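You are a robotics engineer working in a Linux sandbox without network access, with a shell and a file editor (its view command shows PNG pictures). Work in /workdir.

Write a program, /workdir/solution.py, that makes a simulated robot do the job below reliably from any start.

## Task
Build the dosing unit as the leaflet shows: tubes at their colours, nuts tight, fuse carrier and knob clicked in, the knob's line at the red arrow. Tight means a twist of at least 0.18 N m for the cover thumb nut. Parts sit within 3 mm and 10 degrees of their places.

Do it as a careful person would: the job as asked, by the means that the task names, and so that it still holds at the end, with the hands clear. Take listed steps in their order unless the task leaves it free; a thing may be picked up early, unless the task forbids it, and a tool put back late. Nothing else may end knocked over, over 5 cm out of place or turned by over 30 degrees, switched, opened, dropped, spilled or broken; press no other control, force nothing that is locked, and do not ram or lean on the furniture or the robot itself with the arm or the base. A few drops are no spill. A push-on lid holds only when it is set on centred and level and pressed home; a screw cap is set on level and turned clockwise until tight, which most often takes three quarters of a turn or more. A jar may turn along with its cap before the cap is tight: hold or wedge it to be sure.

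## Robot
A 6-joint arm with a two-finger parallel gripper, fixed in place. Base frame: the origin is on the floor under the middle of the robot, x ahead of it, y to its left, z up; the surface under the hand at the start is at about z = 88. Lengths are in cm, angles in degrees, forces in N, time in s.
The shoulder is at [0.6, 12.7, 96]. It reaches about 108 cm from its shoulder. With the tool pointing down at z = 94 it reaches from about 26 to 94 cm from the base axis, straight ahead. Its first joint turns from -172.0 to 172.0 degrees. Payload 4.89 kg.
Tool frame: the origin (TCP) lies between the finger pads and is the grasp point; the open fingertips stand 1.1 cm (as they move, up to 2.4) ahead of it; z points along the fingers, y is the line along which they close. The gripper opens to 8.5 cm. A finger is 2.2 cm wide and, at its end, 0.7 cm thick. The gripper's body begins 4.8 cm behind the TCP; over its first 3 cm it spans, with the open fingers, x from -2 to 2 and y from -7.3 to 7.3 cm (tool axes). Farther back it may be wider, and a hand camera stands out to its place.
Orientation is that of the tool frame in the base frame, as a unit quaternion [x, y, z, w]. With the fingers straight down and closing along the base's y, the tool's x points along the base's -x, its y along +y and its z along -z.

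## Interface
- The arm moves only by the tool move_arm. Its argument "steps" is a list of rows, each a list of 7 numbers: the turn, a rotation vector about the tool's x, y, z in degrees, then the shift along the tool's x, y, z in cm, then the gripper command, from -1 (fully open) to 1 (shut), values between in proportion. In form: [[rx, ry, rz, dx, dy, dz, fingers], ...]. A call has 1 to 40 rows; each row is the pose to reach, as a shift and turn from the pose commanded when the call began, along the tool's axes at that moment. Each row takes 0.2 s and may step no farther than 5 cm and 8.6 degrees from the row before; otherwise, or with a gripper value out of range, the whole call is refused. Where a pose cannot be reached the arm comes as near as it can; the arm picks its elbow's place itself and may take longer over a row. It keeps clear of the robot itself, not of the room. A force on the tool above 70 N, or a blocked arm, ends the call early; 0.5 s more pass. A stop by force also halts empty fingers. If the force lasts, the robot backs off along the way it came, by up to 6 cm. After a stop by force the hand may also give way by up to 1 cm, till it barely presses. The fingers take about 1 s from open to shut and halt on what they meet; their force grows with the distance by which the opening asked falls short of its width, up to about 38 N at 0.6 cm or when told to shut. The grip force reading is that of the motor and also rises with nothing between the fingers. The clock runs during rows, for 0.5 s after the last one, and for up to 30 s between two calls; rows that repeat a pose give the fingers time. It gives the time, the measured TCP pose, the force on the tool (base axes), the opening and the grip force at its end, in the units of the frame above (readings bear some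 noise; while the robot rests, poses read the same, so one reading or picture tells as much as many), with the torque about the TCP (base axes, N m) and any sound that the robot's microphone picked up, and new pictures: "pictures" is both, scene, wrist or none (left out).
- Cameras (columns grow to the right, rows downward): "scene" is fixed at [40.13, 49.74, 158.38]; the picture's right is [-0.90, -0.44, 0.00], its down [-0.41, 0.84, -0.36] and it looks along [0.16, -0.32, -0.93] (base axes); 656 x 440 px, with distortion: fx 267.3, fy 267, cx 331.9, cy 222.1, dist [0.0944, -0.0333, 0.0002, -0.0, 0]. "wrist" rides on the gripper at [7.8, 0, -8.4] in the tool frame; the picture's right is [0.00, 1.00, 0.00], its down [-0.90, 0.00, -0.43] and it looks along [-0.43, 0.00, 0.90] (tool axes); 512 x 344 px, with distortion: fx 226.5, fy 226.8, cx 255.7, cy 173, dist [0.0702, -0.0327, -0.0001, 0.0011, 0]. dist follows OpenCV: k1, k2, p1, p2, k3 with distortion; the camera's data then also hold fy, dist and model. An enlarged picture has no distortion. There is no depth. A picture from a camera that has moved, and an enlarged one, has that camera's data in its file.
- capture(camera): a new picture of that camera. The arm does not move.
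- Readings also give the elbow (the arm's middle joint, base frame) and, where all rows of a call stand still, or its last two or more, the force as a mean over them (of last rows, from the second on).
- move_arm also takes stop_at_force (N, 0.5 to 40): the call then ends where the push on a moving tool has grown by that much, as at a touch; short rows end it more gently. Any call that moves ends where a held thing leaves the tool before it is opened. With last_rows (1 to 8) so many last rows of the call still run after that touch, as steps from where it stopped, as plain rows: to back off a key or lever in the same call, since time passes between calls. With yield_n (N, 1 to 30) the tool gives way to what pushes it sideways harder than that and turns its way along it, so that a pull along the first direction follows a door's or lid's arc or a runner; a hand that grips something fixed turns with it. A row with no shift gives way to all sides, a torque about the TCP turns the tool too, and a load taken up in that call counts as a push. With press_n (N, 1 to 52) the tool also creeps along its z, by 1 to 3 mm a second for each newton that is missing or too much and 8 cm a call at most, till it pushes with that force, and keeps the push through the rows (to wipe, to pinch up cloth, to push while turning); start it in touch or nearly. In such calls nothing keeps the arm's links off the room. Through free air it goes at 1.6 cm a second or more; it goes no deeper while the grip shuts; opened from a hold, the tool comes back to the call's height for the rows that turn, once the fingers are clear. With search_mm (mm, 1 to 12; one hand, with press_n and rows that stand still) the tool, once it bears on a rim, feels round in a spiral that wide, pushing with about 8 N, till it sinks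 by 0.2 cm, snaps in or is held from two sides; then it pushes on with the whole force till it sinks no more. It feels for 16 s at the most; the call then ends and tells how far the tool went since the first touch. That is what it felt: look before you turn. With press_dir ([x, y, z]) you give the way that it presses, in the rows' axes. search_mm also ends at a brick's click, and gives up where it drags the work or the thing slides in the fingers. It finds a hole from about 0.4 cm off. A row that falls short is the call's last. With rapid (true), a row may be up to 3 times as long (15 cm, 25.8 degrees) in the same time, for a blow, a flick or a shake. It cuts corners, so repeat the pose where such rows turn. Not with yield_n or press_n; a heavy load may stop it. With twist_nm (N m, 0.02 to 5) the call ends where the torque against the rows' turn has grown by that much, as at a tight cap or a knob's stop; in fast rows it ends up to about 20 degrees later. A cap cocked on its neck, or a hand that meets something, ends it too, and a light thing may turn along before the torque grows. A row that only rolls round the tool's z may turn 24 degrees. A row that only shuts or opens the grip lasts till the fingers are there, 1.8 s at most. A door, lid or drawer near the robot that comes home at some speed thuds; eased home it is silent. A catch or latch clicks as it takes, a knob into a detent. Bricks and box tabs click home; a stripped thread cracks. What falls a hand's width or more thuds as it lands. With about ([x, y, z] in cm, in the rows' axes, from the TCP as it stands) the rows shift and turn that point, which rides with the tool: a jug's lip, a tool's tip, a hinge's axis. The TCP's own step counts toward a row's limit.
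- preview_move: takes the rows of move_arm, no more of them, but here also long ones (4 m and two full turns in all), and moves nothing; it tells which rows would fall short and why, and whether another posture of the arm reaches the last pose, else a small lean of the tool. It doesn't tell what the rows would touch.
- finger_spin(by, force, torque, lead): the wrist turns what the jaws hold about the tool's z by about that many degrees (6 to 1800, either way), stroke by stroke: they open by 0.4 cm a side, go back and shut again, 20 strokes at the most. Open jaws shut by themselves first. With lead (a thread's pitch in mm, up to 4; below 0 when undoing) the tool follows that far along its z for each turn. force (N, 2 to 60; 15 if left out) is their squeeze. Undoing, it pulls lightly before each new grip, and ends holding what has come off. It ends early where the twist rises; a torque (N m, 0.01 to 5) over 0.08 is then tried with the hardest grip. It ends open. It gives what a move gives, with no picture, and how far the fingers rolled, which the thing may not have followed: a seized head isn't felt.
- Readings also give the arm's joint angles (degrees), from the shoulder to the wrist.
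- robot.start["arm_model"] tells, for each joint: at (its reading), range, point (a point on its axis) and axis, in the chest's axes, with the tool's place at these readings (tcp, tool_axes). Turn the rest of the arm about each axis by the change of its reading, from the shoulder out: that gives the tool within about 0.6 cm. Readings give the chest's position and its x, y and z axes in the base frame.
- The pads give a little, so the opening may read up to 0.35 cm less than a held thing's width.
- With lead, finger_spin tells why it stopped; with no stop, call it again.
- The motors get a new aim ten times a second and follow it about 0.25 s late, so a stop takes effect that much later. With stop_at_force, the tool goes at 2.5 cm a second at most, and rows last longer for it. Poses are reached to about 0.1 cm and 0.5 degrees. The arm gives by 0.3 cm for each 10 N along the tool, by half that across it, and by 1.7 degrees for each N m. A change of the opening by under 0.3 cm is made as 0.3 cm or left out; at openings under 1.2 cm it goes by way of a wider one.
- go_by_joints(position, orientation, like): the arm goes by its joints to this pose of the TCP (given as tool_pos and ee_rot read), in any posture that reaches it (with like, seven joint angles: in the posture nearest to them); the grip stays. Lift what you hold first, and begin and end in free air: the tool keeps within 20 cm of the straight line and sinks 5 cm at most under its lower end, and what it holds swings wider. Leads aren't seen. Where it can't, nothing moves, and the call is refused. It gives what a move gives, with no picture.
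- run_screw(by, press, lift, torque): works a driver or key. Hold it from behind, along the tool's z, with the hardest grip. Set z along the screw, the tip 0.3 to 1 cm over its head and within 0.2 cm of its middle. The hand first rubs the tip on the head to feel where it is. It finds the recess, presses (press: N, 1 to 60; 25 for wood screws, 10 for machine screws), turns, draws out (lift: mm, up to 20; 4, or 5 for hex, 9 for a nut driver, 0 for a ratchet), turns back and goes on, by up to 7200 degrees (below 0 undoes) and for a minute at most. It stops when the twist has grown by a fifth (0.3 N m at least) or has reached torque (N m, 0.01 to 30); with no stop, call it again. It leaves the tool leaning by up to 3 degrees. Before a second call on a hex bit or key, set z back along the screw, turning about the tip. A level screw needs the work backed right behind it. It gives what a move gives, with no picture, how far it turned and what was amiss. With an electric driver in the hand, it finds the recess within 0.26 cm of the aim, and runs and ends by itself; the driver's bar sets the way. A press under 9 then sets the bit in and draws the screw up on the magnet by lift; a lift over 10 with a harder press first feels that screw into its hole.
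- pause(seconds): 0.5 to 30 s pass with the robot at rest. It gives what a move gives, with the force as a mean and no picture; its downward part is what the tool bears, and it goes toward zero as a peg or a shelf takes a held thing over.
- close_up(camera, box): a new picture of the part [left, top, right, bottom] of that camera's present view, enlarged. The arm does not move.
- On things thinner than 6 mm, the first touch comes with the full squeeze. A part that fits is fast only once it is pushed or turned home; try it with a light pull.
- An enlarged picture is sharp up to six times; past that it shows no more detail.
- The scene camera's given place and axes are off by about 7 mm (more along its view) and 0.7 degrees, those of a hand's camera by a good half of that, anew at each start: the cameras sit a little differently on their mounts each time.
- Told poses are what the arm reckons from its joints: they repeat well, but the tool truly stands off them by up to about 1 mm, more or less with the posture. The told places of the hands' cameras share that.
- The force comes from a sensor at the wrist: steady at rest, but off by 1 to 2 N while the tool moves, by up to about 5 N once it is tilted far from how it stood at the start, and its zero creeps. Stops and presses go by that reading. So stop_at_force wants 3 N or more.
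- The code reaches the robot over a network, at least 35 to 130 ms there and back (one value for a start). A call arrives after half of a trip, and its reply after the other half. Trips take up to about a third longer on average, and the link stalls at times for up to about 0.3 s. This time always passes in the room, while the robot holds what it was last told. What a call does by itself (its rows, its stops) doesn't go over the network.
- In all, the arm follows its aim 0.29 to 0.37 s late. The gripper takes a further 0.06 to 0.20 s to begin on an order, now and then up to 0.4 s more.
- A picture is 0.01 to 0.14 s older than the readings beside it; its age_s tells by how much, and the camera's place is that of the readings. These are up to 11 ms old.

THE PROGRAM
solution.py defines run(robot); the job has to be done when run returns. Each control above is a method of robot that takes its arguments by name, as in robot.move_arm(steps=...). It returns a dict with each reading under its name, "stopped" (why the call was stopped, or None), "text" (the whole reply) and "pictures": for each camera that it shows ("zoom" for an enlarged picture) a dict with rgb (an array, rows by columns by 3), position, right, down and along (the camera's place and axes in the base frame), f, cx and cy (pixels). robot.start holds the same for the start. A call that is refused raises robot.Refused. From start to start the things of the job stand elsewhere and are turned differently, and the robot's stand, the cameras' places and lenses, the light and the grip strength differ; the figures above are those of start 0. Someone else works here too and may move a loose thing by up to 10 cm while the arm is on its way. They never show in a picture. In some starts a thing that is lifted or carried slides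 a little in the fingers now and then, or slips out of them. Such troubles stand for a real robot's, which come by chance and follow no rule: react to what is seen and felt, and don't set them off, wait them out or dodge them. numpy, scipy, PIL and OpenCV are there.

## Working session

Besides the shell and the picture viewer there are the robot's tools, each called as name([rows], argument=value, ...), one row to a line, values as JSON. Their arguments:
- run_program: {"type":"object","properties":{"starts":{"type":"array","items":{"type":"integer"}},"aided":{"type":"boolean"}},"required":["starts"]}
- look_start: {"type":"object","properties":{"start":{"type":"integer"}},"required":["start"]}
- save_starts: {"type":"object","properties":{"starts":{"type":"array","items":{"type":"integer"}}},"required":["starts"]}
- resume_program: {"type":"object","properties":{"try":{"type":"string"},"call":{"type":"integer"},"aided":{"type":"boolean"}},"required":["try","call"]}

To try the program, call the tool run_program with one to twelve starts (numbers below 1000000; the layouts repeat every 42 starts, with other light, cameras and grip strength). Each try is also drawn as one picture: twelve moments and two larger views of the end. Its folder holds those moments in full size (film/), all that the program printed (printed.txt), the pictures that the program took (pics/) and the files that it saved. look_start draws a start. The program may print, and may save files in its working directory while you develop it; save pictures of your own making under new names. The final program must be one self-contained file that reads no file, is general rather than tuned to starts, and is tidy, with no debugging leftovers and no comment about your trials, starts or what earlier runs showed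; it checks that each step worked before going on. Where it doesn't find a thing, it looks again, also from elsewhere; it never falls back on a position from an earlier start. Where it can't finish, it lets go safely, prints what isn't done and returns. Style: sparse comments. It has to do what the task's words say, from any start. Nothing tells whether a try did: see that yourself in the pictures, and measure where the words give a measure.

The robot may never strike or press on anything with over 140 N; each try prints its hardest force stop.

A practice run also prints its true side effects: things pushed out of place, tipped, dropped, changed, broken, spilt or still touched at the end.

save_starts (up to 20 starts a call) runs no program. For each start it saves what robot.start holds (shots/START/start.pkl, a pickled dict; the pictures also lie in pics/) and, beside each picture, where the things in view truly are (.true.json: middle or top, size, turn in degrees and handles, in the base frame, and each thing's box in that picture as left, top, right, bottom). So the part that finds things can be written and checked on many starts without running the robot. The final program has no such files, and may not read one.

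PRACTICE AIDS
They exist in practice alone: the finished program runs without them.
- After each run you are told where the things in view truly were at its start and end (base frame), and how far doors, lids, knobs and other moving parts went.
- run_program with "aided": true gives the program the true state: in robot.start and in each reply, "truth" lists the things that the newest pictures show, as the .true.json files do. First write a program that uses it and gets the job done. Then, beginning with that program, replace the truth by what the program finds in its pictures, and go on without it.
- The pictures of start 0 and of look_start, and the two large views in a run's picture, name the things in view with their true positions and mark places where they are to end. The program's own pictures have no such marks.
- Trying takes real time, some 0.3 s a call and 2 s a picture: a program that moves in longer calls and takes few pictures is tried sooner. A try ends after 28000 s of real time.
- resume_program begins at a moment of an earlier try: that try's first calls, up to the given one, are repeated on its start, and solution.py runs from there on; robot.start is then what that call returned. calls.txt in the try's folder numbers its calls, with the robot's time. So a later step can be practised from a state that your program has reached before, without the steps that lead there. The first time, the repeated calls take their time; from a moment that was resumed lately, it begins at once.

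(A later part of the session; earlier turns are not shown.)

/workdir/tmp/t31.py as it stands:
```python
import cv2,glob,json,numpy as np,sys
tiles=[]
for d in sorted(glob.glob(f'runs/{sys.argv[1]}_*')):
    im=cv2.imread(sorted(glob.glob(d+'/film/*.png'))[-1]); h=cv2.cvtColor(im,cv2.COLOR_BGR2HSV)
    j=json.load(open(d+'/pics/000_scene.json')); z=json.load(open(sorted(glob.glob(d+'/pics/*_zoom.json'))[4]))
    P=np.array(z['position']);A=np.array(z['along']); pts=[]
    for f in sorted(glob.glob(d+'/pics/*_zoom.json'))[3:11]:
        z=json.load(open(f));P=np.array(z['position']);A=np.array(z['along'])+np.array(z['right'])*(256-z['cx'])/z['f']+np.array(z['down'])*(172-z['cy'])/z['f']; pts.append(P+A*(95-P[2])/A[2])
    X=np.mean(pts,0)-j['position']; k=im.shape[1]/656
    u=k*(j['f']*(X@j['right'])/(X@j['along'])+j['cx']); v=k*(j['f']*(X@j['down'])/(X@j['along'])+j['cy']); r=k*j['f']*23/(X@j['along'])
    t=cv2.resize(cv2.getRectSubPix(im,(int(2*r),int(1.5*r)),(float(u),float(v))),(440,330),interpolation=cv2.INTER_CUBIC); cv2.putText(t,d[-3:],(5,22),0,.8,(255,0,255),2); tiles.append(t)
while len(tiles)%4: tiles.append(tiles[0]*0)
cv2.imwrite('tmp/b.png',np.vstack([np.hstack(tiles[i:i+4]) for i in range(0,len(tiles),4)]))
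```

View /workdir/tmp/end033.png

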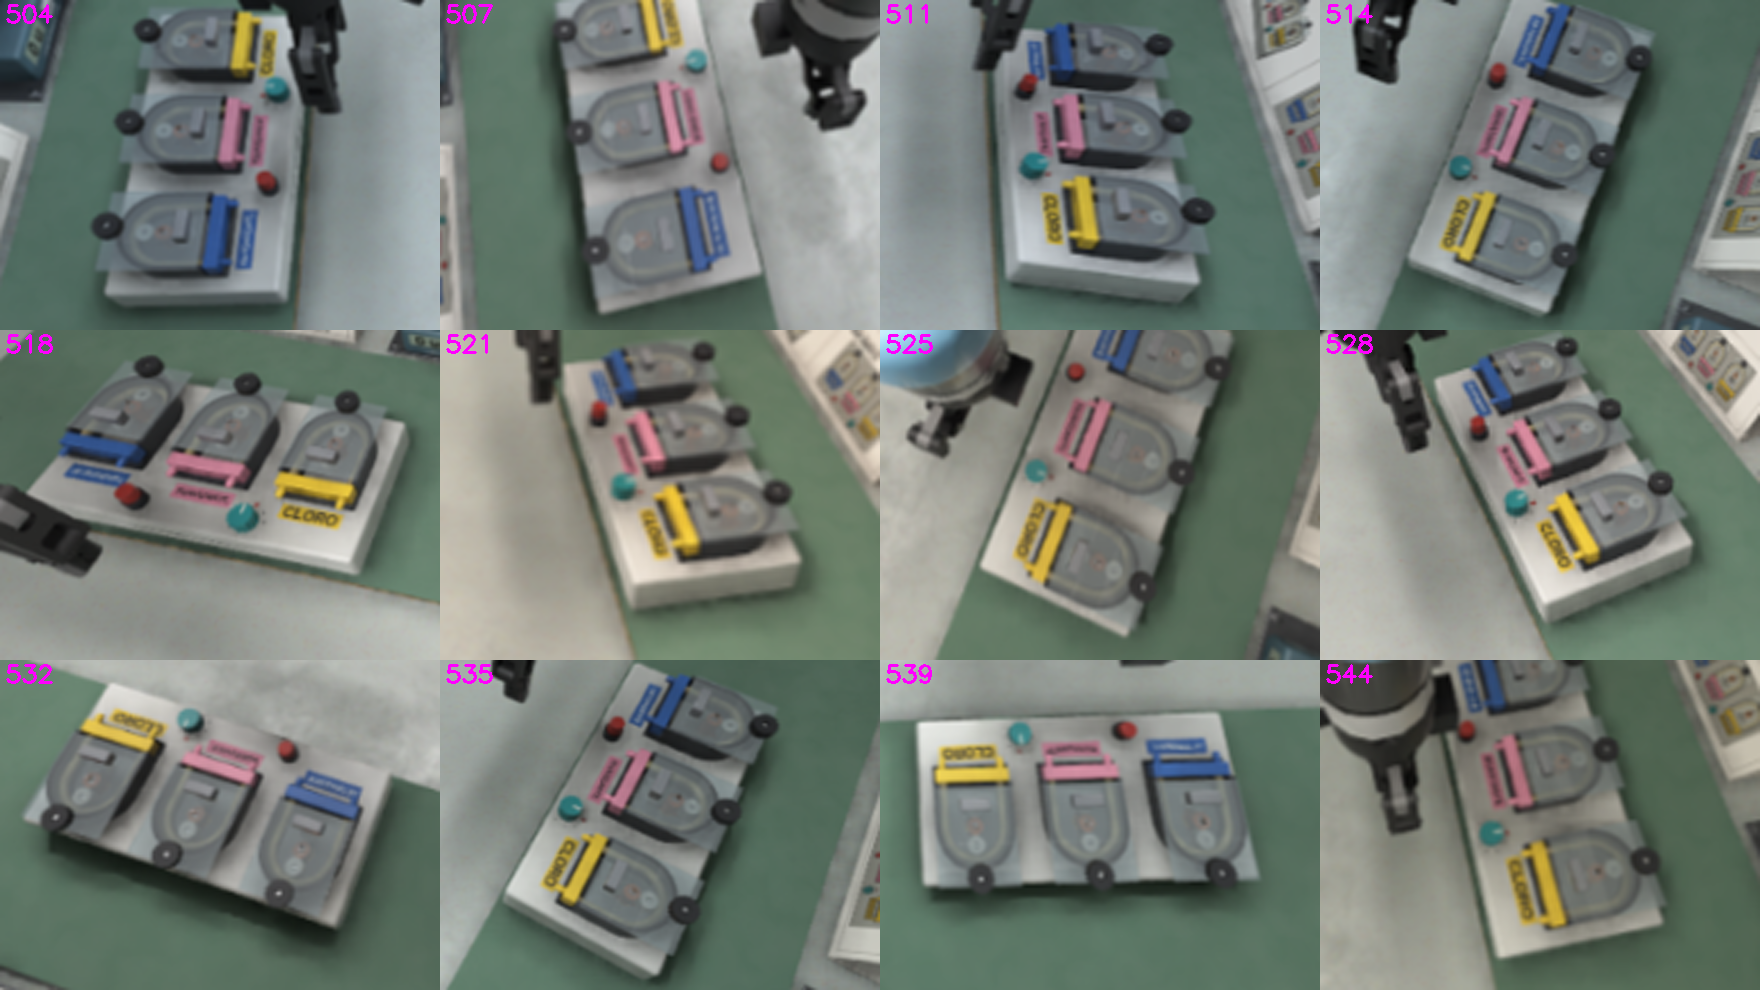

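run_program(starts=[551,555,558,562,565,572,573,579,580,584,587,590])

```text
start 551: the program ran to its end; ended at 1115 s after 564 calls; force stops 0; side effects: none; picture: runs/035_start551/film.png
truly, at the start (base frame, cm): pump rotor middle [56.7, 52.9, 90.2], turned 66.0 degrees; pump roller middle [31.6, 52.5, 90.0], turned -45.0 degrees; pump roller middle [42.3, 61.5, 90.0], turned -56.0 degrees; detergent tube cartridge middle [40.2, 77.1, 90.0], turned -135.0 degrees; pump cover middle [63.7, 11.3, 89.6], turned 145.0 degrees; pump rotor middle [61.2, 58.1, 90.2], turned 24.0 degrees; pump roller middle [36.4, 56.1, 90.0], turned 178.0 degrees; pump roller middle [51.5, 60.9, 90.0], turned 116.0 degrees; softener tube cartridge middle [24.7, 61.6, 90.0], turned -135.0 degrees; pump cover middle [81.8, 18.9, 90.0], turned -47.0 degrees; pump rotor middle [64.4, 50.3, 90.2], turned -52.0 degrees; pump roller middle [55.9, 64.2, 90.0], turned 80.0 degrees; pump roller middle [54.7, 58.9, 90.0], turned 127.0 degrees; bleach tube cartridge middle [32.5, 69.4, 90.0], turned -135.0 degrees; pump cover middle [92.4, 32.3, 89.9], turned -7.0 degrees; cover thumb nut middle [73.0, 29.5, 89.9], turned -45.0 degrees
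truly, at the end (base frame, cm): pump rotor middle [62.5, 34.4, 95.1], turned 135.0 degrees; pump roller middle [44.5, 49.8, 95.3], turned -63.0 degrees; pump roller middle [55.4, 44.0, 95.3], turned -86.0 degrees; detergent tube cartridge middle [44.6, 49.9, 95.6], turned -45.0 degrees; pump cover middle [54.6, 43.3, 97.4], turned -45.0 degrees; pump rotor middle [45.8, 51.1, 95.1], turned -45.0 degrees; pump roller middle [52.8, 41.5, 95.3], turned 142.0 degrees; pump roller middle [61.2, 33.1, 95.3], turned 158.0 degrees; softener tube cartridge middle [53.0, 41.7, 95.6], turned -45.0 degrees; pump cover middle [46.3, 51.7, 97.4], turned -45.0 degrees; pump rotor middle [54.1, 42.7, 95.1], turned -45.0 degrees; pump roller middle [47.0, 52.4, 95.3], turned 81.0 degrees; pump roller middle [63.7, 35.7, 95.3], turned 99.0 degrees; bleach tube cartridge middle [61.3, 33.3, 95.6], turned -45.0 degrees; pump cover middle [62.9, 34.9, 97.4], turned -45.0 degrees; cover thumb nut middle [49.0, 54.3, 97.6], turned -35.0 degrees
rotor: it is no longer there
cover: there was no room to take it
The dosing unit is built.

start 555: the program ran to its end; ended at 1075 s after 564 calls; force stops 0; side effects: none; picture: runs/035_start555/film.png
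truly, at the start (base frame, cm): pump rotor middle [77.4, 7.3, 90.2], turned 152.0 degrees; pump roller middle [59.5, 19.8, 90.0], turned -90.0 degrees; pump roller middle [64.5, 19.8, 90.0], turned -90.0 degrees; detergent tube cartridge middle [83.0, 31.1, 90.0], turned -180.0 degrees; pump cover middle [50.4, -27.6, 89.5], turned 118.0 degrees; pump rotor middle [83.5, 1.5, 90.2], turned 10.0 degrees; pump roller middle [69.5, 19.8, 90.0], turned -90.0 degrees; pump roller middle [74.5, 19.8, 90.0], turned -90.0 degrees; softener tube cartridge middle [51.4, 32.6, 88.8], turned -174.0 degrees; pump cover middle [72.0, -35.8, 90.0], turned 0.0 degrees; pump rotor middle [78.2, -12.4, 90.2], turned -165.0 degrees; pump roller middle [78.6, 16.3, 90.0], turned 153.0 degrees; pump roller middle [83.5, 17.1, 90.0], turned 144.0 degrees; bleach tube cartridge middle [72.0, 31.1, 90.0], turned -180.0 degrees; pump cover middle [84.6, -36.5, 90.0], turned 41.0 degrees; cover thumb nut middle [73.2, -26.9, 89.9], turned 106.0 degrees
truly, at the end (base frame, cm): pump rotor middle [68.5, -3.0, 95.1], turned -89.0 degrees; pump roller middle [66.7, -3.0, 95.3], turned -106.0 degrees; pump roller middle [66.7, -14.8, 95.3], turned -136.0 degrees; detergent tube cartridge middle [66.9, 8.8, 95.6], turned -90.0 degrees; pump cover middle [69.2, -3.0, 97.4], turned -90.0 degrees; pump rotor middle [68.5, 8.8, 95.1], turned 90.0 degrees; pump roller middle [70.3, -14.8, 95.3], turned -93.0 degrees; pump roller middle [70.3, -3.0, 95.3], turned -112.0 degrees; softener tube cartridge middle [67.0, -3.0, 95.6], turned -90.0 degrees; pump cover middle [69.2, 8.8, 97.4], turned -90.0 degrees; pump rotor middle [68.5, -14.8, 95.1], turned 91.0 degrees; pump roller middle [70.2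, 8.8, 95.3], turned 152.0 degrees; pump roller middle [66.7, 8.8, 95.3], turned 144.0 degrees; bleach tube cartridge middle [66.9, -14.8, 95.6], turned -90.0 degrees; pump cover middle [69.2, -14.8, 97.4], turned -90.0 degrees; cover thumb nut middle [73.1, 8.8, 97.6], turned 116.0 degrees
The dosing unit is built.

start 558: the program ran to its end; ended at 1069 s after 571 calls; force stops 0; side effects: none; picture: runs/035_start558/film.png
truly, at the start (base frame, cm): pump rotor middle [61.6, -65.6, 90.2], turned -69.0 degrees; pump roller middle [57.0, -38.2, 90.0], turned 90.0 degrees; pump roller middle [64.7, -41.1, 90.0], turned 74.0 degrees; detergent tube cartridge middle [80.7, -43.8, 90.0], turned 135.0 degrees; pump cover middle [16.2, -71.5, 90.0], turned -179.0 degrees; pump rotor middle [56.6, -62.9, 90.2], turned 174.0 degrees; pump roller middle [62.6, -53.8, 90.0], turned 53.0 degrees; pump roller middle [70.4, -44.7, 90.0], turned 129.0 degrees; softener tube cartridge middle [65.1, -28.2, 90.0], turned 135.0 degrees; pump cover middle [25.6, -83.3, 90.0], turned -45.0 degrees; pump rotor middle [50.5, -72.1, 90.2], turned 51.0 degrees; pump roller middle [69.1, -52.8, 90.0], turned 140.0 degrees; pump roller middle [73.8, -50.6, 90.0], turned -26.0 degrees; bleach tube cartridge middle [72.9, -36.0, 90.0], turned 135.0 degrees; pump cover middle [36.2, -95.0, 90.0], turned -107.0 degrees; cover thumb nut middle [31.3, -77.2, 89.9], turned 100.0 degrees
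truly, at the end (base frame, cm): pump rotor middle [46.3, -57.6, 95.1], turned -136.0 degrees; pump roller middle [36.7, -64.7, 95.3], turned 24.0 degrees; pump roller middle [45.0, -56.3, 95.3], turned 71.0 degrees; detergent tube cartridge middle [53.5, -48.2, 95.6], turned -135.0 degrees; pump cover middle [46.8, -58.1, 97.4], turned -135.0 degrees; pump rotor middle [37.9, -66.0, 95.1], turned 45.0 degrees; pump roller middle [39.2, -67.3, 95.3], turned 68.0 degrees; pump roller middle [55.9, -50.6, 95.3], turned -8.0 degrees; softener tube cartridge middle [45.2, -56.5, 95.6], turned -135.0 degrees; pump cover middle [55.1, -49.8, 97.4], turned -135.0 degrees; pump rotor middle [54.6, -49.3, 95.1], turned 45.0 degrees; pump roller middle [47.5, -58.9, 95.3], turned -40.0 degrees; bleach tube cartridge middle [36.8, -64.9, 95.6], turned -135.0 degrees; pump cover middle [38.3, -66.5, 97.4], turned -135.0 degrees; cover thumb nut middle [57.8, -52.5, 97.6], turned 117.0 degrees; cover thumb nut middle [49.5, -60.9, 97.6], turned 168.0 degrees
rotor: it left the fingers
cover: it left the fingers
nut: it left the fingers
The dosing unit is built.

start 562: the program ran to its end; ended at 1036 s after 543 calls; force stops 0; side effects: none; picture: runs/035_start562/film.png
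truly, at the start (base frame, cm): pump rotor middle [76.9, 4.4, 90.2], turned -165.0 degrees; pump roller middle [53.8, 13.2, 88.8], turned 107.0 degrees; pump roller middle [65.9, 13.3, 90.0], turned 71.0 degrees; detergent tube cartridge middle [83.0, 26.1, 90.0], turned -180.0 degrees; pump cover middle [54.4, -42.0, 89.7], turned 103.0 degrees; pump rotor middle [83.3, 0.0, 90.2], turned 14.0 degrees; pump roller middle [82.9, 34.6, 88.8], turned 112.0 degrees; pump roller middle [83.0, 15.7, 90.0], turned -105.0 degrees; softener tube cartridge middle [61.0, 26.1, 90.0], turned -180.0 degrees; pump cover middle [72.0, -40.8, 90.0], turned 0.0 degrees; pump rotor middle [80.3, -9.6, 90.2], turned 172.0 degrees; pump roller middle [76.0, 15.9, 90.0], turned 10.0 degrees; pump roller middle [84.6, 10.1, 90.0], turned 148.0 degrees; bleach tube cartridge middle [72.0, 26.1, 90.0], turned -180.0 degrees; pump cover middle [87.9, -40.3, 90.0], turned -179.0 degrees; cover thumb nut middle [72.5, -30.8, 89.9], turned -90.0 degrees
truly, at the end (base frame, cm): pump rotor middle [68.5, -19.8, 95.1], turned 91.0 degrees; pump roller middle [70.3, -8.0, 95.3], turned 109.0 degrees; pump roller middle [66.7, -19.8, 95.3], turned -49.0 degrees; detergent tube cartridge middle [66.9, 3.9, 95.6], turned -90.0 degrees; pump cover middle [69.2, -8.0, 97.4], turned -90.0 degrees; pump rotor middle [68.5, 3.8, 95.1], turned 90.0 degrees; pump roller middle [70.3, -19.8, 95.3], turned 45.0 degrees; pump roller middle [66.7, 3.8, 95.3], turned -119.0 degrees; softener tube cartridge middle [66.9, -7.9, 95.6], turned -90.0 degrees; pump cover middle [69.1, 3.8, 97.4], turned -90.0 degrees; pump roller middle [66.7, -8.0, 95.3], turned 8.0 degrees; pump roller middle [70.3, 3.8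, 95.3], turned 148.0 degrees; bleach tube cartridge middle [66.9, -19.7, 95.6], turned -90.0 degrees; pump cover middle [69.1, -19.8, 97.4], turned -90.0 degrees; cover thumb nut middle [73.1, -8.0, 97.6], turned -81.0 degrees; cover thumb nut middle [73.1, 3.8, 97.6], turned -79.0 degrees
The dosing unit is built.

start 565: the program ran to its end; ended at 991 s after 533 calls; force stops 0; side effects: none; picture: runs/035_start565/film.png
truly, at the start (base frame, cm): pump rotor middle [73.5, 20.0, 90.2], turned 28.0 degrees; pump roller middle [56.8, 18.9, 88.8], turned -110.0 degrees; pump roller middle [77.9, 22.9, 90.0], turned 93.0 degrees; detergent tube cartridge middle [88.0, 31.1, 90.0], turned -180.0 degrees; pump cover middle [56.9, -30.9, 89.5], turned 88.0 degrees; pump rotor middle [88.6, -0.5, 90.2], turned -127.0 degrees; pump roller middle [81.8, -0.5, 90.0], turned 42.0 degrees; pump roller middle [89.5, 22.8, 90.0], turned 115.0 degrees; softener tube cartridge middle [66.0, 31.1, 90.0], turned 180.0 degrees; pump cover middle [77.0, -35.8, 90.0], turned 0.0 degrees; pump rotor middle [83.5, -14.7, 90.2], turned 140.0 degrees; pump roller middle [87.1, 16.4, 90.0], turned -106.0 degrees; pump roller middle [82.1, 12.2, 90.0], turned 120.0 degrees; bleach tube cartridge middle [77.0, 31.1, 90.0], turned -180.0 degrees; pump cover middle [90.6, -37.5, 90.0], turned 104.0 degrees; cover thumb nut middle [77.5, -25.8, 89.9], turned -90.0 degrees
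truly, at the end (base frame, cm): pump rotor middle [73.5, -14.8, 95.1], turned -90.0 degrees; pump roller middle [71.7, 8.8, 95.3], turned 94.0 degrees; pump roller middle [75.2, -3.0, 95.3], turned 76.0 degrees; detergent tube cartridge middle [71.9, 8.8, 95.6], turned -90.0 degrees; pump cover middle [74.2, -3.0, 97.4], turned -90.0 degrees; pump rotor middle [73.5, 8.8, 95.1], turned -91.0 degrees; pump roller middle [71.7, -14.8, 95.3], turned 22.0 degrees; pump roller middle [71.7, -3.0, 95.3], turned 102.0 degrees; softener tube cartridge middle [71.9, -2.9, 95.6], turned -90.0 degrees; pump cover middle [74.2, 8.8, 97.4], turned -90.0 degrees; pump rotor middle [73.5, -3.0, 95.1], turned 90.0 degrees; pump roller middle [75.3, 8.8, 95.3], turned -112.0 degrees; pump roller middle [75.3, -14.8, 95.3], turned -23.0 degrees; bleach tube cartridge middle [71.9, -14.8, 95.6], turned -90.0 degrees; pump cover middle [74.2, -14.8, 97.4], turned -91.0 degrees; cover thumb nut middle [78.0, -3.0, 97.6], turned -81.0 degrees
The dosing unit is built.

start 572: the program ran to its end; ended at 1043 s after 538 calls; force stops 0; side effects: none; picture: runs/035_start572/film.png
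truly, at the start (base frame, cm): pump rotor middle [82.6, 0.2, 90.2], turned 55.0 degrees; pump roller middle [53.7, 2.7, 88.8], turned 20.0 degrees; pump roller middle [76.5, -3.7, 90.0], turned -88.0 degrees; detergent tube cartridge middle [83.0, 16.1, 90.0], turned 180.0 degrees; pump cover middle [59.9, -58.8, 89.9], turned 64.0 degrees; pump rotor middle [79.1, -16.7, 90.2], turned 3.0 degrees; pump roller middle [78.6, -11.3, 90.0], turned 56.0 degrees; pump roller middle [77.4, -7.7, 90.0], turned -104.0 degrees; softener tube cartridge middle [51.5, 12.1, 88.8], turned -5.0 degrees; pump cover middle [75.3, -53.5, 90.0], turned 105.0 degrees; pump rotor middle [85.0, -25.8, 90.2], turned 61.0 degrees; pump roller middle [75.5, 6.7, 90.0], turned 90.0 degrees; pump roller middle [67.6, 3.9, 90.0], turned 132.0 degrees; bleach tube cartridge middle [72.0, 16.1, 90.0], turned -180.0 degrees; pump cover middle [88.5, -53.5, 89.9], turned -32.0 degrees; cover thumb nut middle [70.5, -41.0, 89.9], turned 22.0 degrees
truly, at the end (base frame, cm): pump rotor middle [68.5, -18.0, 95.1], turned 90.0 degrees; pump roller middle [70.3, -6.2, 95.3], turned 10.0 degrees; pump roller middle [66.8, -29.8, 95.3], turned -89.0 degrees; detergent tube cartridge middle [66.9, -6.2, 95.6], turned -90.0 degrees; pump cover middle [69.3, -18.1, 97.4], turned -90.0 degrees; pump rotor middle [68.5, -29.8, 95.1], turned -90.0 degrees; pump roller middle [66.6, -18.0, 95.3], turned -75.0 degrees; pump roller middle [70.3, -29.8, 95.3], turned -106.0 degrees; softener tube cartridge middle [66.9, -18.0, 95.6], turned -90.0 degrees; pump cover middle [69.2, -6.2, 97.4], turned -90.0 degrees; pump rotor middle [68.5, -6.2, 95.1], turned 90.0 degrees; pump roller middle [66.7, -6.2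, 95.3], turned 81.0 degrees; pump roller middle [70.2, -18.0, 95.3], turned 89.0 degrees; bleach tube cartridge middle [66.9, -29.8, 95.6], turned -90.0 degrees; pump cover middle [69.2, -29.8, 97.4], turned -90.0 degrees; cover thumb nut middle [73.0, -18.0, 97.6], turned 20.0 degrees
The dosing unit is built.

start 573: the program ran to its end; ended at 1060 s after 555 calls; force stops 0; side effects: none; picture: runs/035_start573/film.png
truly, at the start (base frame, cm): pump rotor middle [89.0, 4.2, 90.2], turned -68.0 degrees; pump roller middle [58.9, -3.9, 88.8], turned 168.0 degrees; pump roller middle [69.5, 4.8, 90.0], turned -90.0 degrees; detergent tube cartridge middle [88.0, 16.1, 90.0], turned -180.0 degrees; pump cover middle [63.2, -49.9, 90.0], turned 71.0 degrees; pump rotor middle [88.5, -13.5, 90.2], turned 10.0 degrees; pump roller middle [90.4, -2.2, 90.0], turned 65.0 degrees; softener tube cartridge middle [56.9, 12.1, 88.8], turned -11.0 degrees; pump cover middle [80.3, -51.5, 90.0], turned -69.0 degrees; pump rotor middle [83.0, -23.7, 90.2], turned 93.0 degrees; pump roller middle [83.6, 2.9, 90.0], turned -15.0 degrees; pump roller middle [82.9, 8.2, 90.0], turned -126.0 degrees; bleach tube cartridge middle [77.0, 16.1, 90.0], turned -180.0 degrees; pump cover middle [93.7, -51.0, 89.8], turned -108.0 degrees; cover thumb nut middle [77.5, -40.8, 89.9], turned -90.0 degrees; cover thumb nut middle [83.3, -40.8, 89.9], turned -90.0 degrees
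truly, at the end (base frame, cm): pump rotor middle [73.5, -18.0, 95.1], turned -90.0 degrees; pump roller middle [75.3, -29.8, 95.3], turned 167.0 degrees; pump roller middle [71.7, -6.1, 95.3], turned -104.0 degrees; detergent tube cartridge middle [72.0, -6.2, 95.6], turned -90.0 degrees; pump cover middle [74.2, -6.2, 97.4], turned -90.0 degrees; pump rotor middle [73.5, -29.8, 95.1], turned -89.0 degrees; pump roller middle [71.7, -29.8, 95.3], turned 165.0 degrees; pump roller middle [71.8, -18.0, 95.3], turned 3.0 degrees; softener tube cartridge middle [71.9, -18.0, 95.6], turned -90.0 degrees; pump cover middle [74.2, -18.0, 97.4], turned -90.0 degrees; pump rotor middle [73.5, -6.2, 95.1], turned 89.0 degrees; pump roller middle [75.3, -18.0, 95.3], turned -44.0 degrees; pump roller middle [75.3, -6.2, 95.3], turned -146.0 degrees; bleach tube cartridge middle [72.0, -29.8, 95.6], turned -90.0 degrees; pump cover middle [74.1, -29.7, 97.4], turned -90.0 degrees; cover thumb nut middle [78.1, -6.2, 97.6], turned -82.0 degrees
rotor: it is no longer there
The dosing unit is built.

start 579: the program ran to its end; ended at 1014 s after 539 calls; force stops 0; side effects: none; picture: runs/035_start579/film.png
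truly, at the start (base frame, cm): pump rotor middle [78.3, 15.0, 90.2], turned -89.0 degrees; pump roller middle [59.5, 34.8, 90.0], turned -90.0 degrees; pump roller middle [64.5, 34.8, 90.0], turned -90.0 degrees; detergent tube cartridge middle [83.0, 46.1, 90.0], turned -180.0 degrees; pump cover middle [53.6, -26.8, 89.7], turned 53.0 degrees; pump rotor middle [84.7, 17.0, 90.2], turned -112.0 degrees; pump roller middle [83.1, 24.2, 90.0], turned -31.0 degrees; pump roller middle [84.7, 35.6, 90.0], turned -5.0 degrees; softener tube cartridge middle [61.0, 46.1, 90.0], turned -180.0 degrees; pump cover middle [73.8, -27.0, 90.0], turned -177.0 degrees; pump rotor middle [81.1, 2.6, 90.2], turned 24.0 degrees; pump roller middle [81.4, 30.3, 90.0], turned 106.0 degrees; pump roller middle [76.8, 26.8, 90.0], turned 34.0 degrees; bleach tube cartridge middle [72.0, 46.1, 90.0], turned -180.0 degrees; pump cover middle [86.8, -24.4, 90.0], turned 143.0 degrees; cover thumb nut middle [69.7, -12.9, 89.9], turned -147.0 degrees
truly, at the end (base frame, cm): pump rotor middle [68.4, 0.2, 95.1], turned -91.0 degrees; pump roller middle [66.7, 12.0, 95.3], turned -109.0 degrees; pump roller middle [70.3, 12.0, 95.3], turned -109.0 degrees; detergent tube cartridge middle [66.9, 23.8, 95.6], turned -90.0 degrees; pump cover middle [69.2, 0.2, 97.4], turned -90.0 degrees; pump rotor middle [68.5, 23.8, 95.1], turned -90.0 degrees; pump roller middle [70.3, 0.2, 95.3], turned -62.0 degrees; pump roller middle [70.3, 23.8, 95.3], turned -4.0 degrees; softener tube cartridge middle [66.9, 12.1, 95.6], turned -90.0 degrees; pump cover middle [69.2, 23.8, 97.4], turned -90.0 degrees; pump rotor middle [68.5, 12.0, 95.1], turned 89.0 degrees; pump roller middle [66.7,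 23.8, 95.3], turned 106.0 degrees; pump roller middle [66.7, 0.2, 95.3], turned 34.0 degrees; bleach tube cartridge middle [66.9, 0.2, 95.6], turned -90.0 degrees; pump cover middle [69.2, 12.1, 97.4], turned -90.0 degrees; cover thumb nut middle [73.1, 23.8, 97.6], turned -141.0 degrees
rotor: it is no longer there
The dosing unit is built.

start 580: the program ran to its end; ended at 1068 s after 559 calls; force stops 0; side effects: none; picture: runs/035_start580/film.png
truly, at the start (base frame, cm): pump rotor middle [63.4, 63.6, 90.2], turned 122.0 degrees; pump roller middle [42.2, 49.0, 90.0], turned -45.0 degrees; pump roller middle [47.9, 53.0, 90.0], turned 42.0 degrees; detergent tube cartridge middle [50.9, 73.6, 90.0], turned -135.0 degrees; pump cover middle [87.0, 7.1, 90.0], turned 40.0 degrees; pump rotor middle [68.4, 50.4, 90.2], turned -157.0 degrees; pump roller middle [52.5, 59.3, 90.0], turned -121.0 degrees; pump roller middle [67.3, 60.1, 90.0], turned -131.0 degrees; softener tube cartridge middle [32.6, 47.3, 88.8], turned 38.0 degrees; pump cover middle [90.4, 18.5, 90.0], turned 45.0 degrees; pump rotor middle [76.2, 47.9, 90.2], turned -78.0 degrees; pump roller middle [63.9, 55.2, 90.0], turned 0.0 degrees; pump roller middle [55.7, 65.1, 90.0], turned -163.0 degrees; bleach tube cartridge middle [43.1, 65.8, 90.0], turned -135.0 degrees; pump cover middle [98.2, 28.4, 90.0], turned -143.0 degrees; cover thumb nut middle [83.7, 26.0, 89.9], turned -45.0 degrees
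truly, at the end (base frame, cm): pump rotor middle [56.4, 47.6, 95.1], turned 136.0 degrees; pump roller middle [63.4, 38.0, 95.3], turned -59.0 degrees; pump roller middle [74.3, 32.2, 95.3], turned -6.0 degrees; detergent tube cartridge middle [55.2, 46.5, 95.6], turned -45.0 degrees; pump cover middle [56.9, 48.1, 97.4], turned -45.0 degrees; pump rotor middle [73.0, 30.9, 95.1], turned 135.0 degrees; pump roller middle [57.6, 48.9, 95.3], turned -123.0 degrees; pump roller middle [55.1, 46.2, 95.3], turned -131.0 degrees; softener tube cartridge middle [63.6, 38.1, 95.6], turned -45.0 degrees; pump cover middle [65.2, 39.8, 97.4], turned -45.0 degrees; pump rotor middle [64.7, 39.2, 95.1], turned -45.0 degrees; pump roller middle [71.8, 29.7, 95.3], turned -42.0 degrees; pump roller middle [66.0, 40.5, 95.3], turned 163.0 degrees; bleach tube cartridge middle [71.9, 29.8, 95.6], turned -45.0 degrees; pump cover middle [73.5, 31.4, 97.4], turned -45.0 degrees; cover thumb nut middle [59.6, 50.8, 97.6], turned -32.0 degrees
The dosing unit is built.

start 584: the program ran to its end; ended at 990 s after 521 calls; force stops 0; side effects: none; picture: runs/035_start584/film.png
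truly, at the start (base frame, cm): pump rotor middle [50.6, 70.0, 90.2], turned 118.0 degrees; pump roller middle [23.6, 58.1, 90.0], turned 131.0 degrees; pump roller middle [51.3, 58.1, 90.0], turned -49.0 degrees; detergent tube cartridge middle [33.2, 84.2, 90.0], turned -135.0 degrees; pump cover middle [65.0, 16.6, 90.0], turned -88.0 degrees; pump rotor middle [36.6, 71.1, 90.2], turned 93.0 degrees; pump roller middle [33.0, 68.0, 90.0], turned -138.0 degrees; pump roller middle [45.7, 74.5, 90.0], turned -167.0 degrees; softener tube cartridge middle [17.6, 68.7, 90.0], turned -135.0 degrees; pump cover middle [72.7, 29.1, 90.0], turned 45.0 degrees; pump rotor middle [60.8, 53.7, 90.2], turned -89.0 degrees; pump roller middle [42.2, 72.2, 90.0], turned -124.0 degrees; pump roller middle [47.7, 63.1, 90.0], turned -39.0 degrees; bleach tube cartridge middle [25.4, 76.4, 90.0], turned -135.0 degrees; pump cover middle [80.0, 36.4, 90.0], turned 45.0 degrees; cover thumb nut middle [66.0, 36.6, 89.9], turned -45.0 degrees
truly, at the end (base frame, cm): pump rotor middle [38.7, 58.2, 95.1], turned 137.0 degrees; pump roller middle [39.9, 59.5, 95.3], turned 111.0 degrees; pump roller middle [56.6, 42.7, 95.3], turned -35.0 degrees; detergent tube cartridge middle [37.5, 57.1, 95.6], turned -45.0 degrees; pump cover middle [39.1, 58.7, 97.4], turned -45.0 degrees; pump rotor middle [55.4, 41.4, 95.1], turned 135.0 degrees; pump roller middle [54.1, 40.2, 95.3], turned -156.0 degrees; softener tube cartridge middle [45.9, 48.8, 95.6], turned -45.0 degrees; pump cover middle [47.5, 50.3, 97.4], turned -45.0 degrees; pump rotor middle [47.0, 49.8, 95.1], turned -45.0 degrees; pump roller middle [45.7, 48.5, 95.3], turned -143.0 degrees; pump roller middle [48.3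, 51.1, 95.3], turned -51.0 degrees; bleach tube cartridge middle [54.2, 40.3, 95.6], turned -45.0 degrees; pump cover middle [55.9, 42.0, 97.4], turned -45.0 degrees; cover thumb nut middle [50.2, 53.1, 97.6], turned -32.0 degrees; cover thumb nut middle [41.9, 61.4, 97.6], turned -34.0 degrees
The dosing unit is built.

start 587: the program ran to its end; ended at 1128 s after 592 calls; force stops 0; side effects: none; picture: runs/035_start587/film.png
truly, at the start (base frame, cm): pump rotor middle [51.1, 74.4, 90.2], turned -131.0 degrees; pump roller middle [31.6, 59.6, 90.0], turned -45.0 degrees; pump roller middle [35.1, 63.1, 90.0], turned -45.0 degrees; detergent tube cartridge middle [40.2, 84.2, 90.0], turned -135.0 degrees; pump cover middle [63.0, 17.1, 89.5], turned 179.0 degrees; pump rotor middle [61.5, 63.6, 90.2], turned 55.0 degrees; pump roller middle [46.2, 76.2, 90.0], turned 140.0 degrees; pump roller middle [49.4, 70.0, 90.0], turned 6.0 degrees; softener tube cartridge middle [21.0, 58.7, 88.8], turned -148.0 degrees; pump cover middle [85.1, 25.4, 90.0], turned 50.0 degrees; pump rotor middle [72.5, 48.6, 90.2], turned -170.0 degrees; pump roller middle [43.0, 74.4, 90.0], turned -178.0 degrees; pump roller middle [54.7, 62.8, 90.0], turned -81.0 degrees; bleach tube cartridge middle [32.5, 76.4, 90.0], turned -135.0 degrees; pump cover middle [92.6, 40.1, 89.8], turned -87.0 degrees; cover thumb nut middle [73.0, 36.6, 89.9], turned -45.0 degrees
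truly, at the end (base frame, cm): pump rotor middle [62.4, 41.5, 95.1], turned 135.0 degrees; pump roller middle [47.0, 59.5, 95.3], turned 157.0 degrees; detergent tube cartridge middle [44.6, 57.1, 95.6], turned -45.0 degrees; pump cover middle [54.6, 50.4, 97.4], turned -45.0 degrees; pump rotor middle [54.1, 49.8, 95.1], turned 136.0 degrees; pump roller middle [55.3, 51.1, 95.3], turned 123.0 degrees; pump roller middle [44.5, 56.9, 95.3], turned 6.0 degrees; softener tube cartridge middle [53.0, 48.8, 95.6], turned -45.0 degrees; pump cover middle [46.3, 58.7, 97.4], turned -45.0 degrees; pump rotor middle [45.7, 58.2, 95.1], turned 135.0 degrees; pump roller middle [63.7, 42.7, 95.3], turned 166.0 degrees; pump roller middle [52.8, 48.5, 95.3], turned -94.0 degrees; bleach tube cartridge middle [61.3, 40.4, 95.6], turned -45.0 degrees; pump cover middle [63.0, 42.0, 97.4], turned -45.0 degrees; cover thumb nut middle [57.3, 53.1, 97.6], turned -30.0 degrees; cover thumb nut middle [49.0, 61.4, 97.6], turned -33.0 degrees
roller: it left the fingers
pink tube: it left the fingers
The dosing unit is built.

start 590: the program ran to its end; ended at 1062 s after 551 calls; force stops 0; side effects: none; picture: runs/035_start590/film.png
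truly, at the start (base frame, cm): pump rotor middle [59.4, 61.1, 90.2], turned 78.0 degrees; pump roller middle [31.6, 52.5, 90.0], turned -45.0 degrees; pump roller middle [36.9, 57.4, 90.0], turned 22.0 degrees; detergent tube cartridge middle [40.2, 77.1, 90.0], turned -135.0 degrees; pump cover middle [72.7, 9.9, 90.0], turned 136.0 degrees; pump rotor middle [62.5, 53.7, 90.2], turned -28.0 degrees; pump roller middle [49.3, 69.4, 90.0], turned -37.0 degrees; pump roller middle [39.5, 60.5, 90.0], turned 31.0 degrees; softener tube cartridge middle [18.5, 52.2, 88.8], turned 163.0 degrees; pump cover middle [82.0, 19.5, 90.0], turned -150.0 degrees; pump rotor middle [72.8, 49.8, 90.2], turned 138.0 degrees; pump roller middle [54.5, 55.6, 90.0], turned 145.0 degrees; pump roller middle [49.7, 60.2, 90.0], turned -134.0 degrees; bleach tube cartridge middle [32.5, 69.4, 90.0], turned -135.0 degrees; pump cover middle [90.0, 30.8, 90.0], turned 135.0 degrees; cover thumb nut middle [71.2, 25.7, 89.9], turned 141.0 degrees
truly, at the end (base frame, cm): pump rotor middle [54.1, 42.8, 95.1], turned 134.0 degrees; pump roller middle [47.0, 52.3, 95.3], turned 155.0 degrees; pump roller middle [63.6, 35.7, 95.3], turned 7.0 degrees; detergent tube cartridge middle [44.7, 50.0, 95.6], turned -45.0 degrees; pump cover middle [54.6, 43.2, 97.4], turned -45.0 degrees; pump rotor middle [62.4, 34.4, 95.1], turned -45.0 degrees; pump roller middle [52.8, 41.5, 95.3], turned -54.0 degrees; pump roller middle [61.1, 33.1, 95.3], turned 22.0 degrees; softener tube cartridge middle [53.0, 41.6, 95.6], turned -45.0 degrees; pump cover middle [46.3, 51.7, 97.4], turned -45.0 degrees; pump rotor middle [45.7, 51.1, 95.1], turned 135.0 degrees; pump roller middle [44.5, 49.8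, 95.3], turned 145.0 degrees; pump roller middle [55.4, 44.0, 95.3], turned -135.0 degrees; bleach tube cartridge middle [61.3, 33.3, 95.6], turned -45.0 degrees; pump cover middle [63.0, 34.9, 97.4], turned -45.0 degrees; cover thumb nut middle [57.3, 46.0, 97.6], turned 145.0 degrees
The dosing unit is built.
```

```bash
cd /workdir && cp solution.py tmp/sol_035.py && cat tmp/endpics.py | head -40; python3 tmp/endpics.py 035; python3 tmp/t31.py 035
```

```text
import cv2,glob,sys,json,numpy as np
rows=[]
for d in sorted(glob.glob(f'runs/{sys.argv[1]}_*')):
    P=sorted(glob.glob(d+'/pics/*_zoom.png')); fuse=P[-1]; knob=None
    for p in P[-2:-60:-1]:
        im=cv2.imread(p); h=cv2.cvtColor(im,cv2.COLOR_BGR2HSV); H,W=h.shape[:2]; c=h[H//2-50:H//2+50,W//2-50:W//2+50]
        if ((abs(c[...,0].astype(int)-91)<9)&(c[...,1]>75)).mean()>.6 and (h[:40,:,1]<60).mean()>.3: knob=p; break
    t=[cv2.resize(cv2.imread(p)[:,70:-70],(300,278)) for p in (knob,fuse)]
    cv2.putText(t[0],d[-3:],(5,22),0,.8,(255,0,255),2); rows.append(np.hstack(t))
while len(rows)%3: rows.append(rows[0]*0)
cv2.imwrite('tmp/a.png',np.vstack([np.hstack(rows[i:i+3]) for i in range(0,len(rows),3)]))
```

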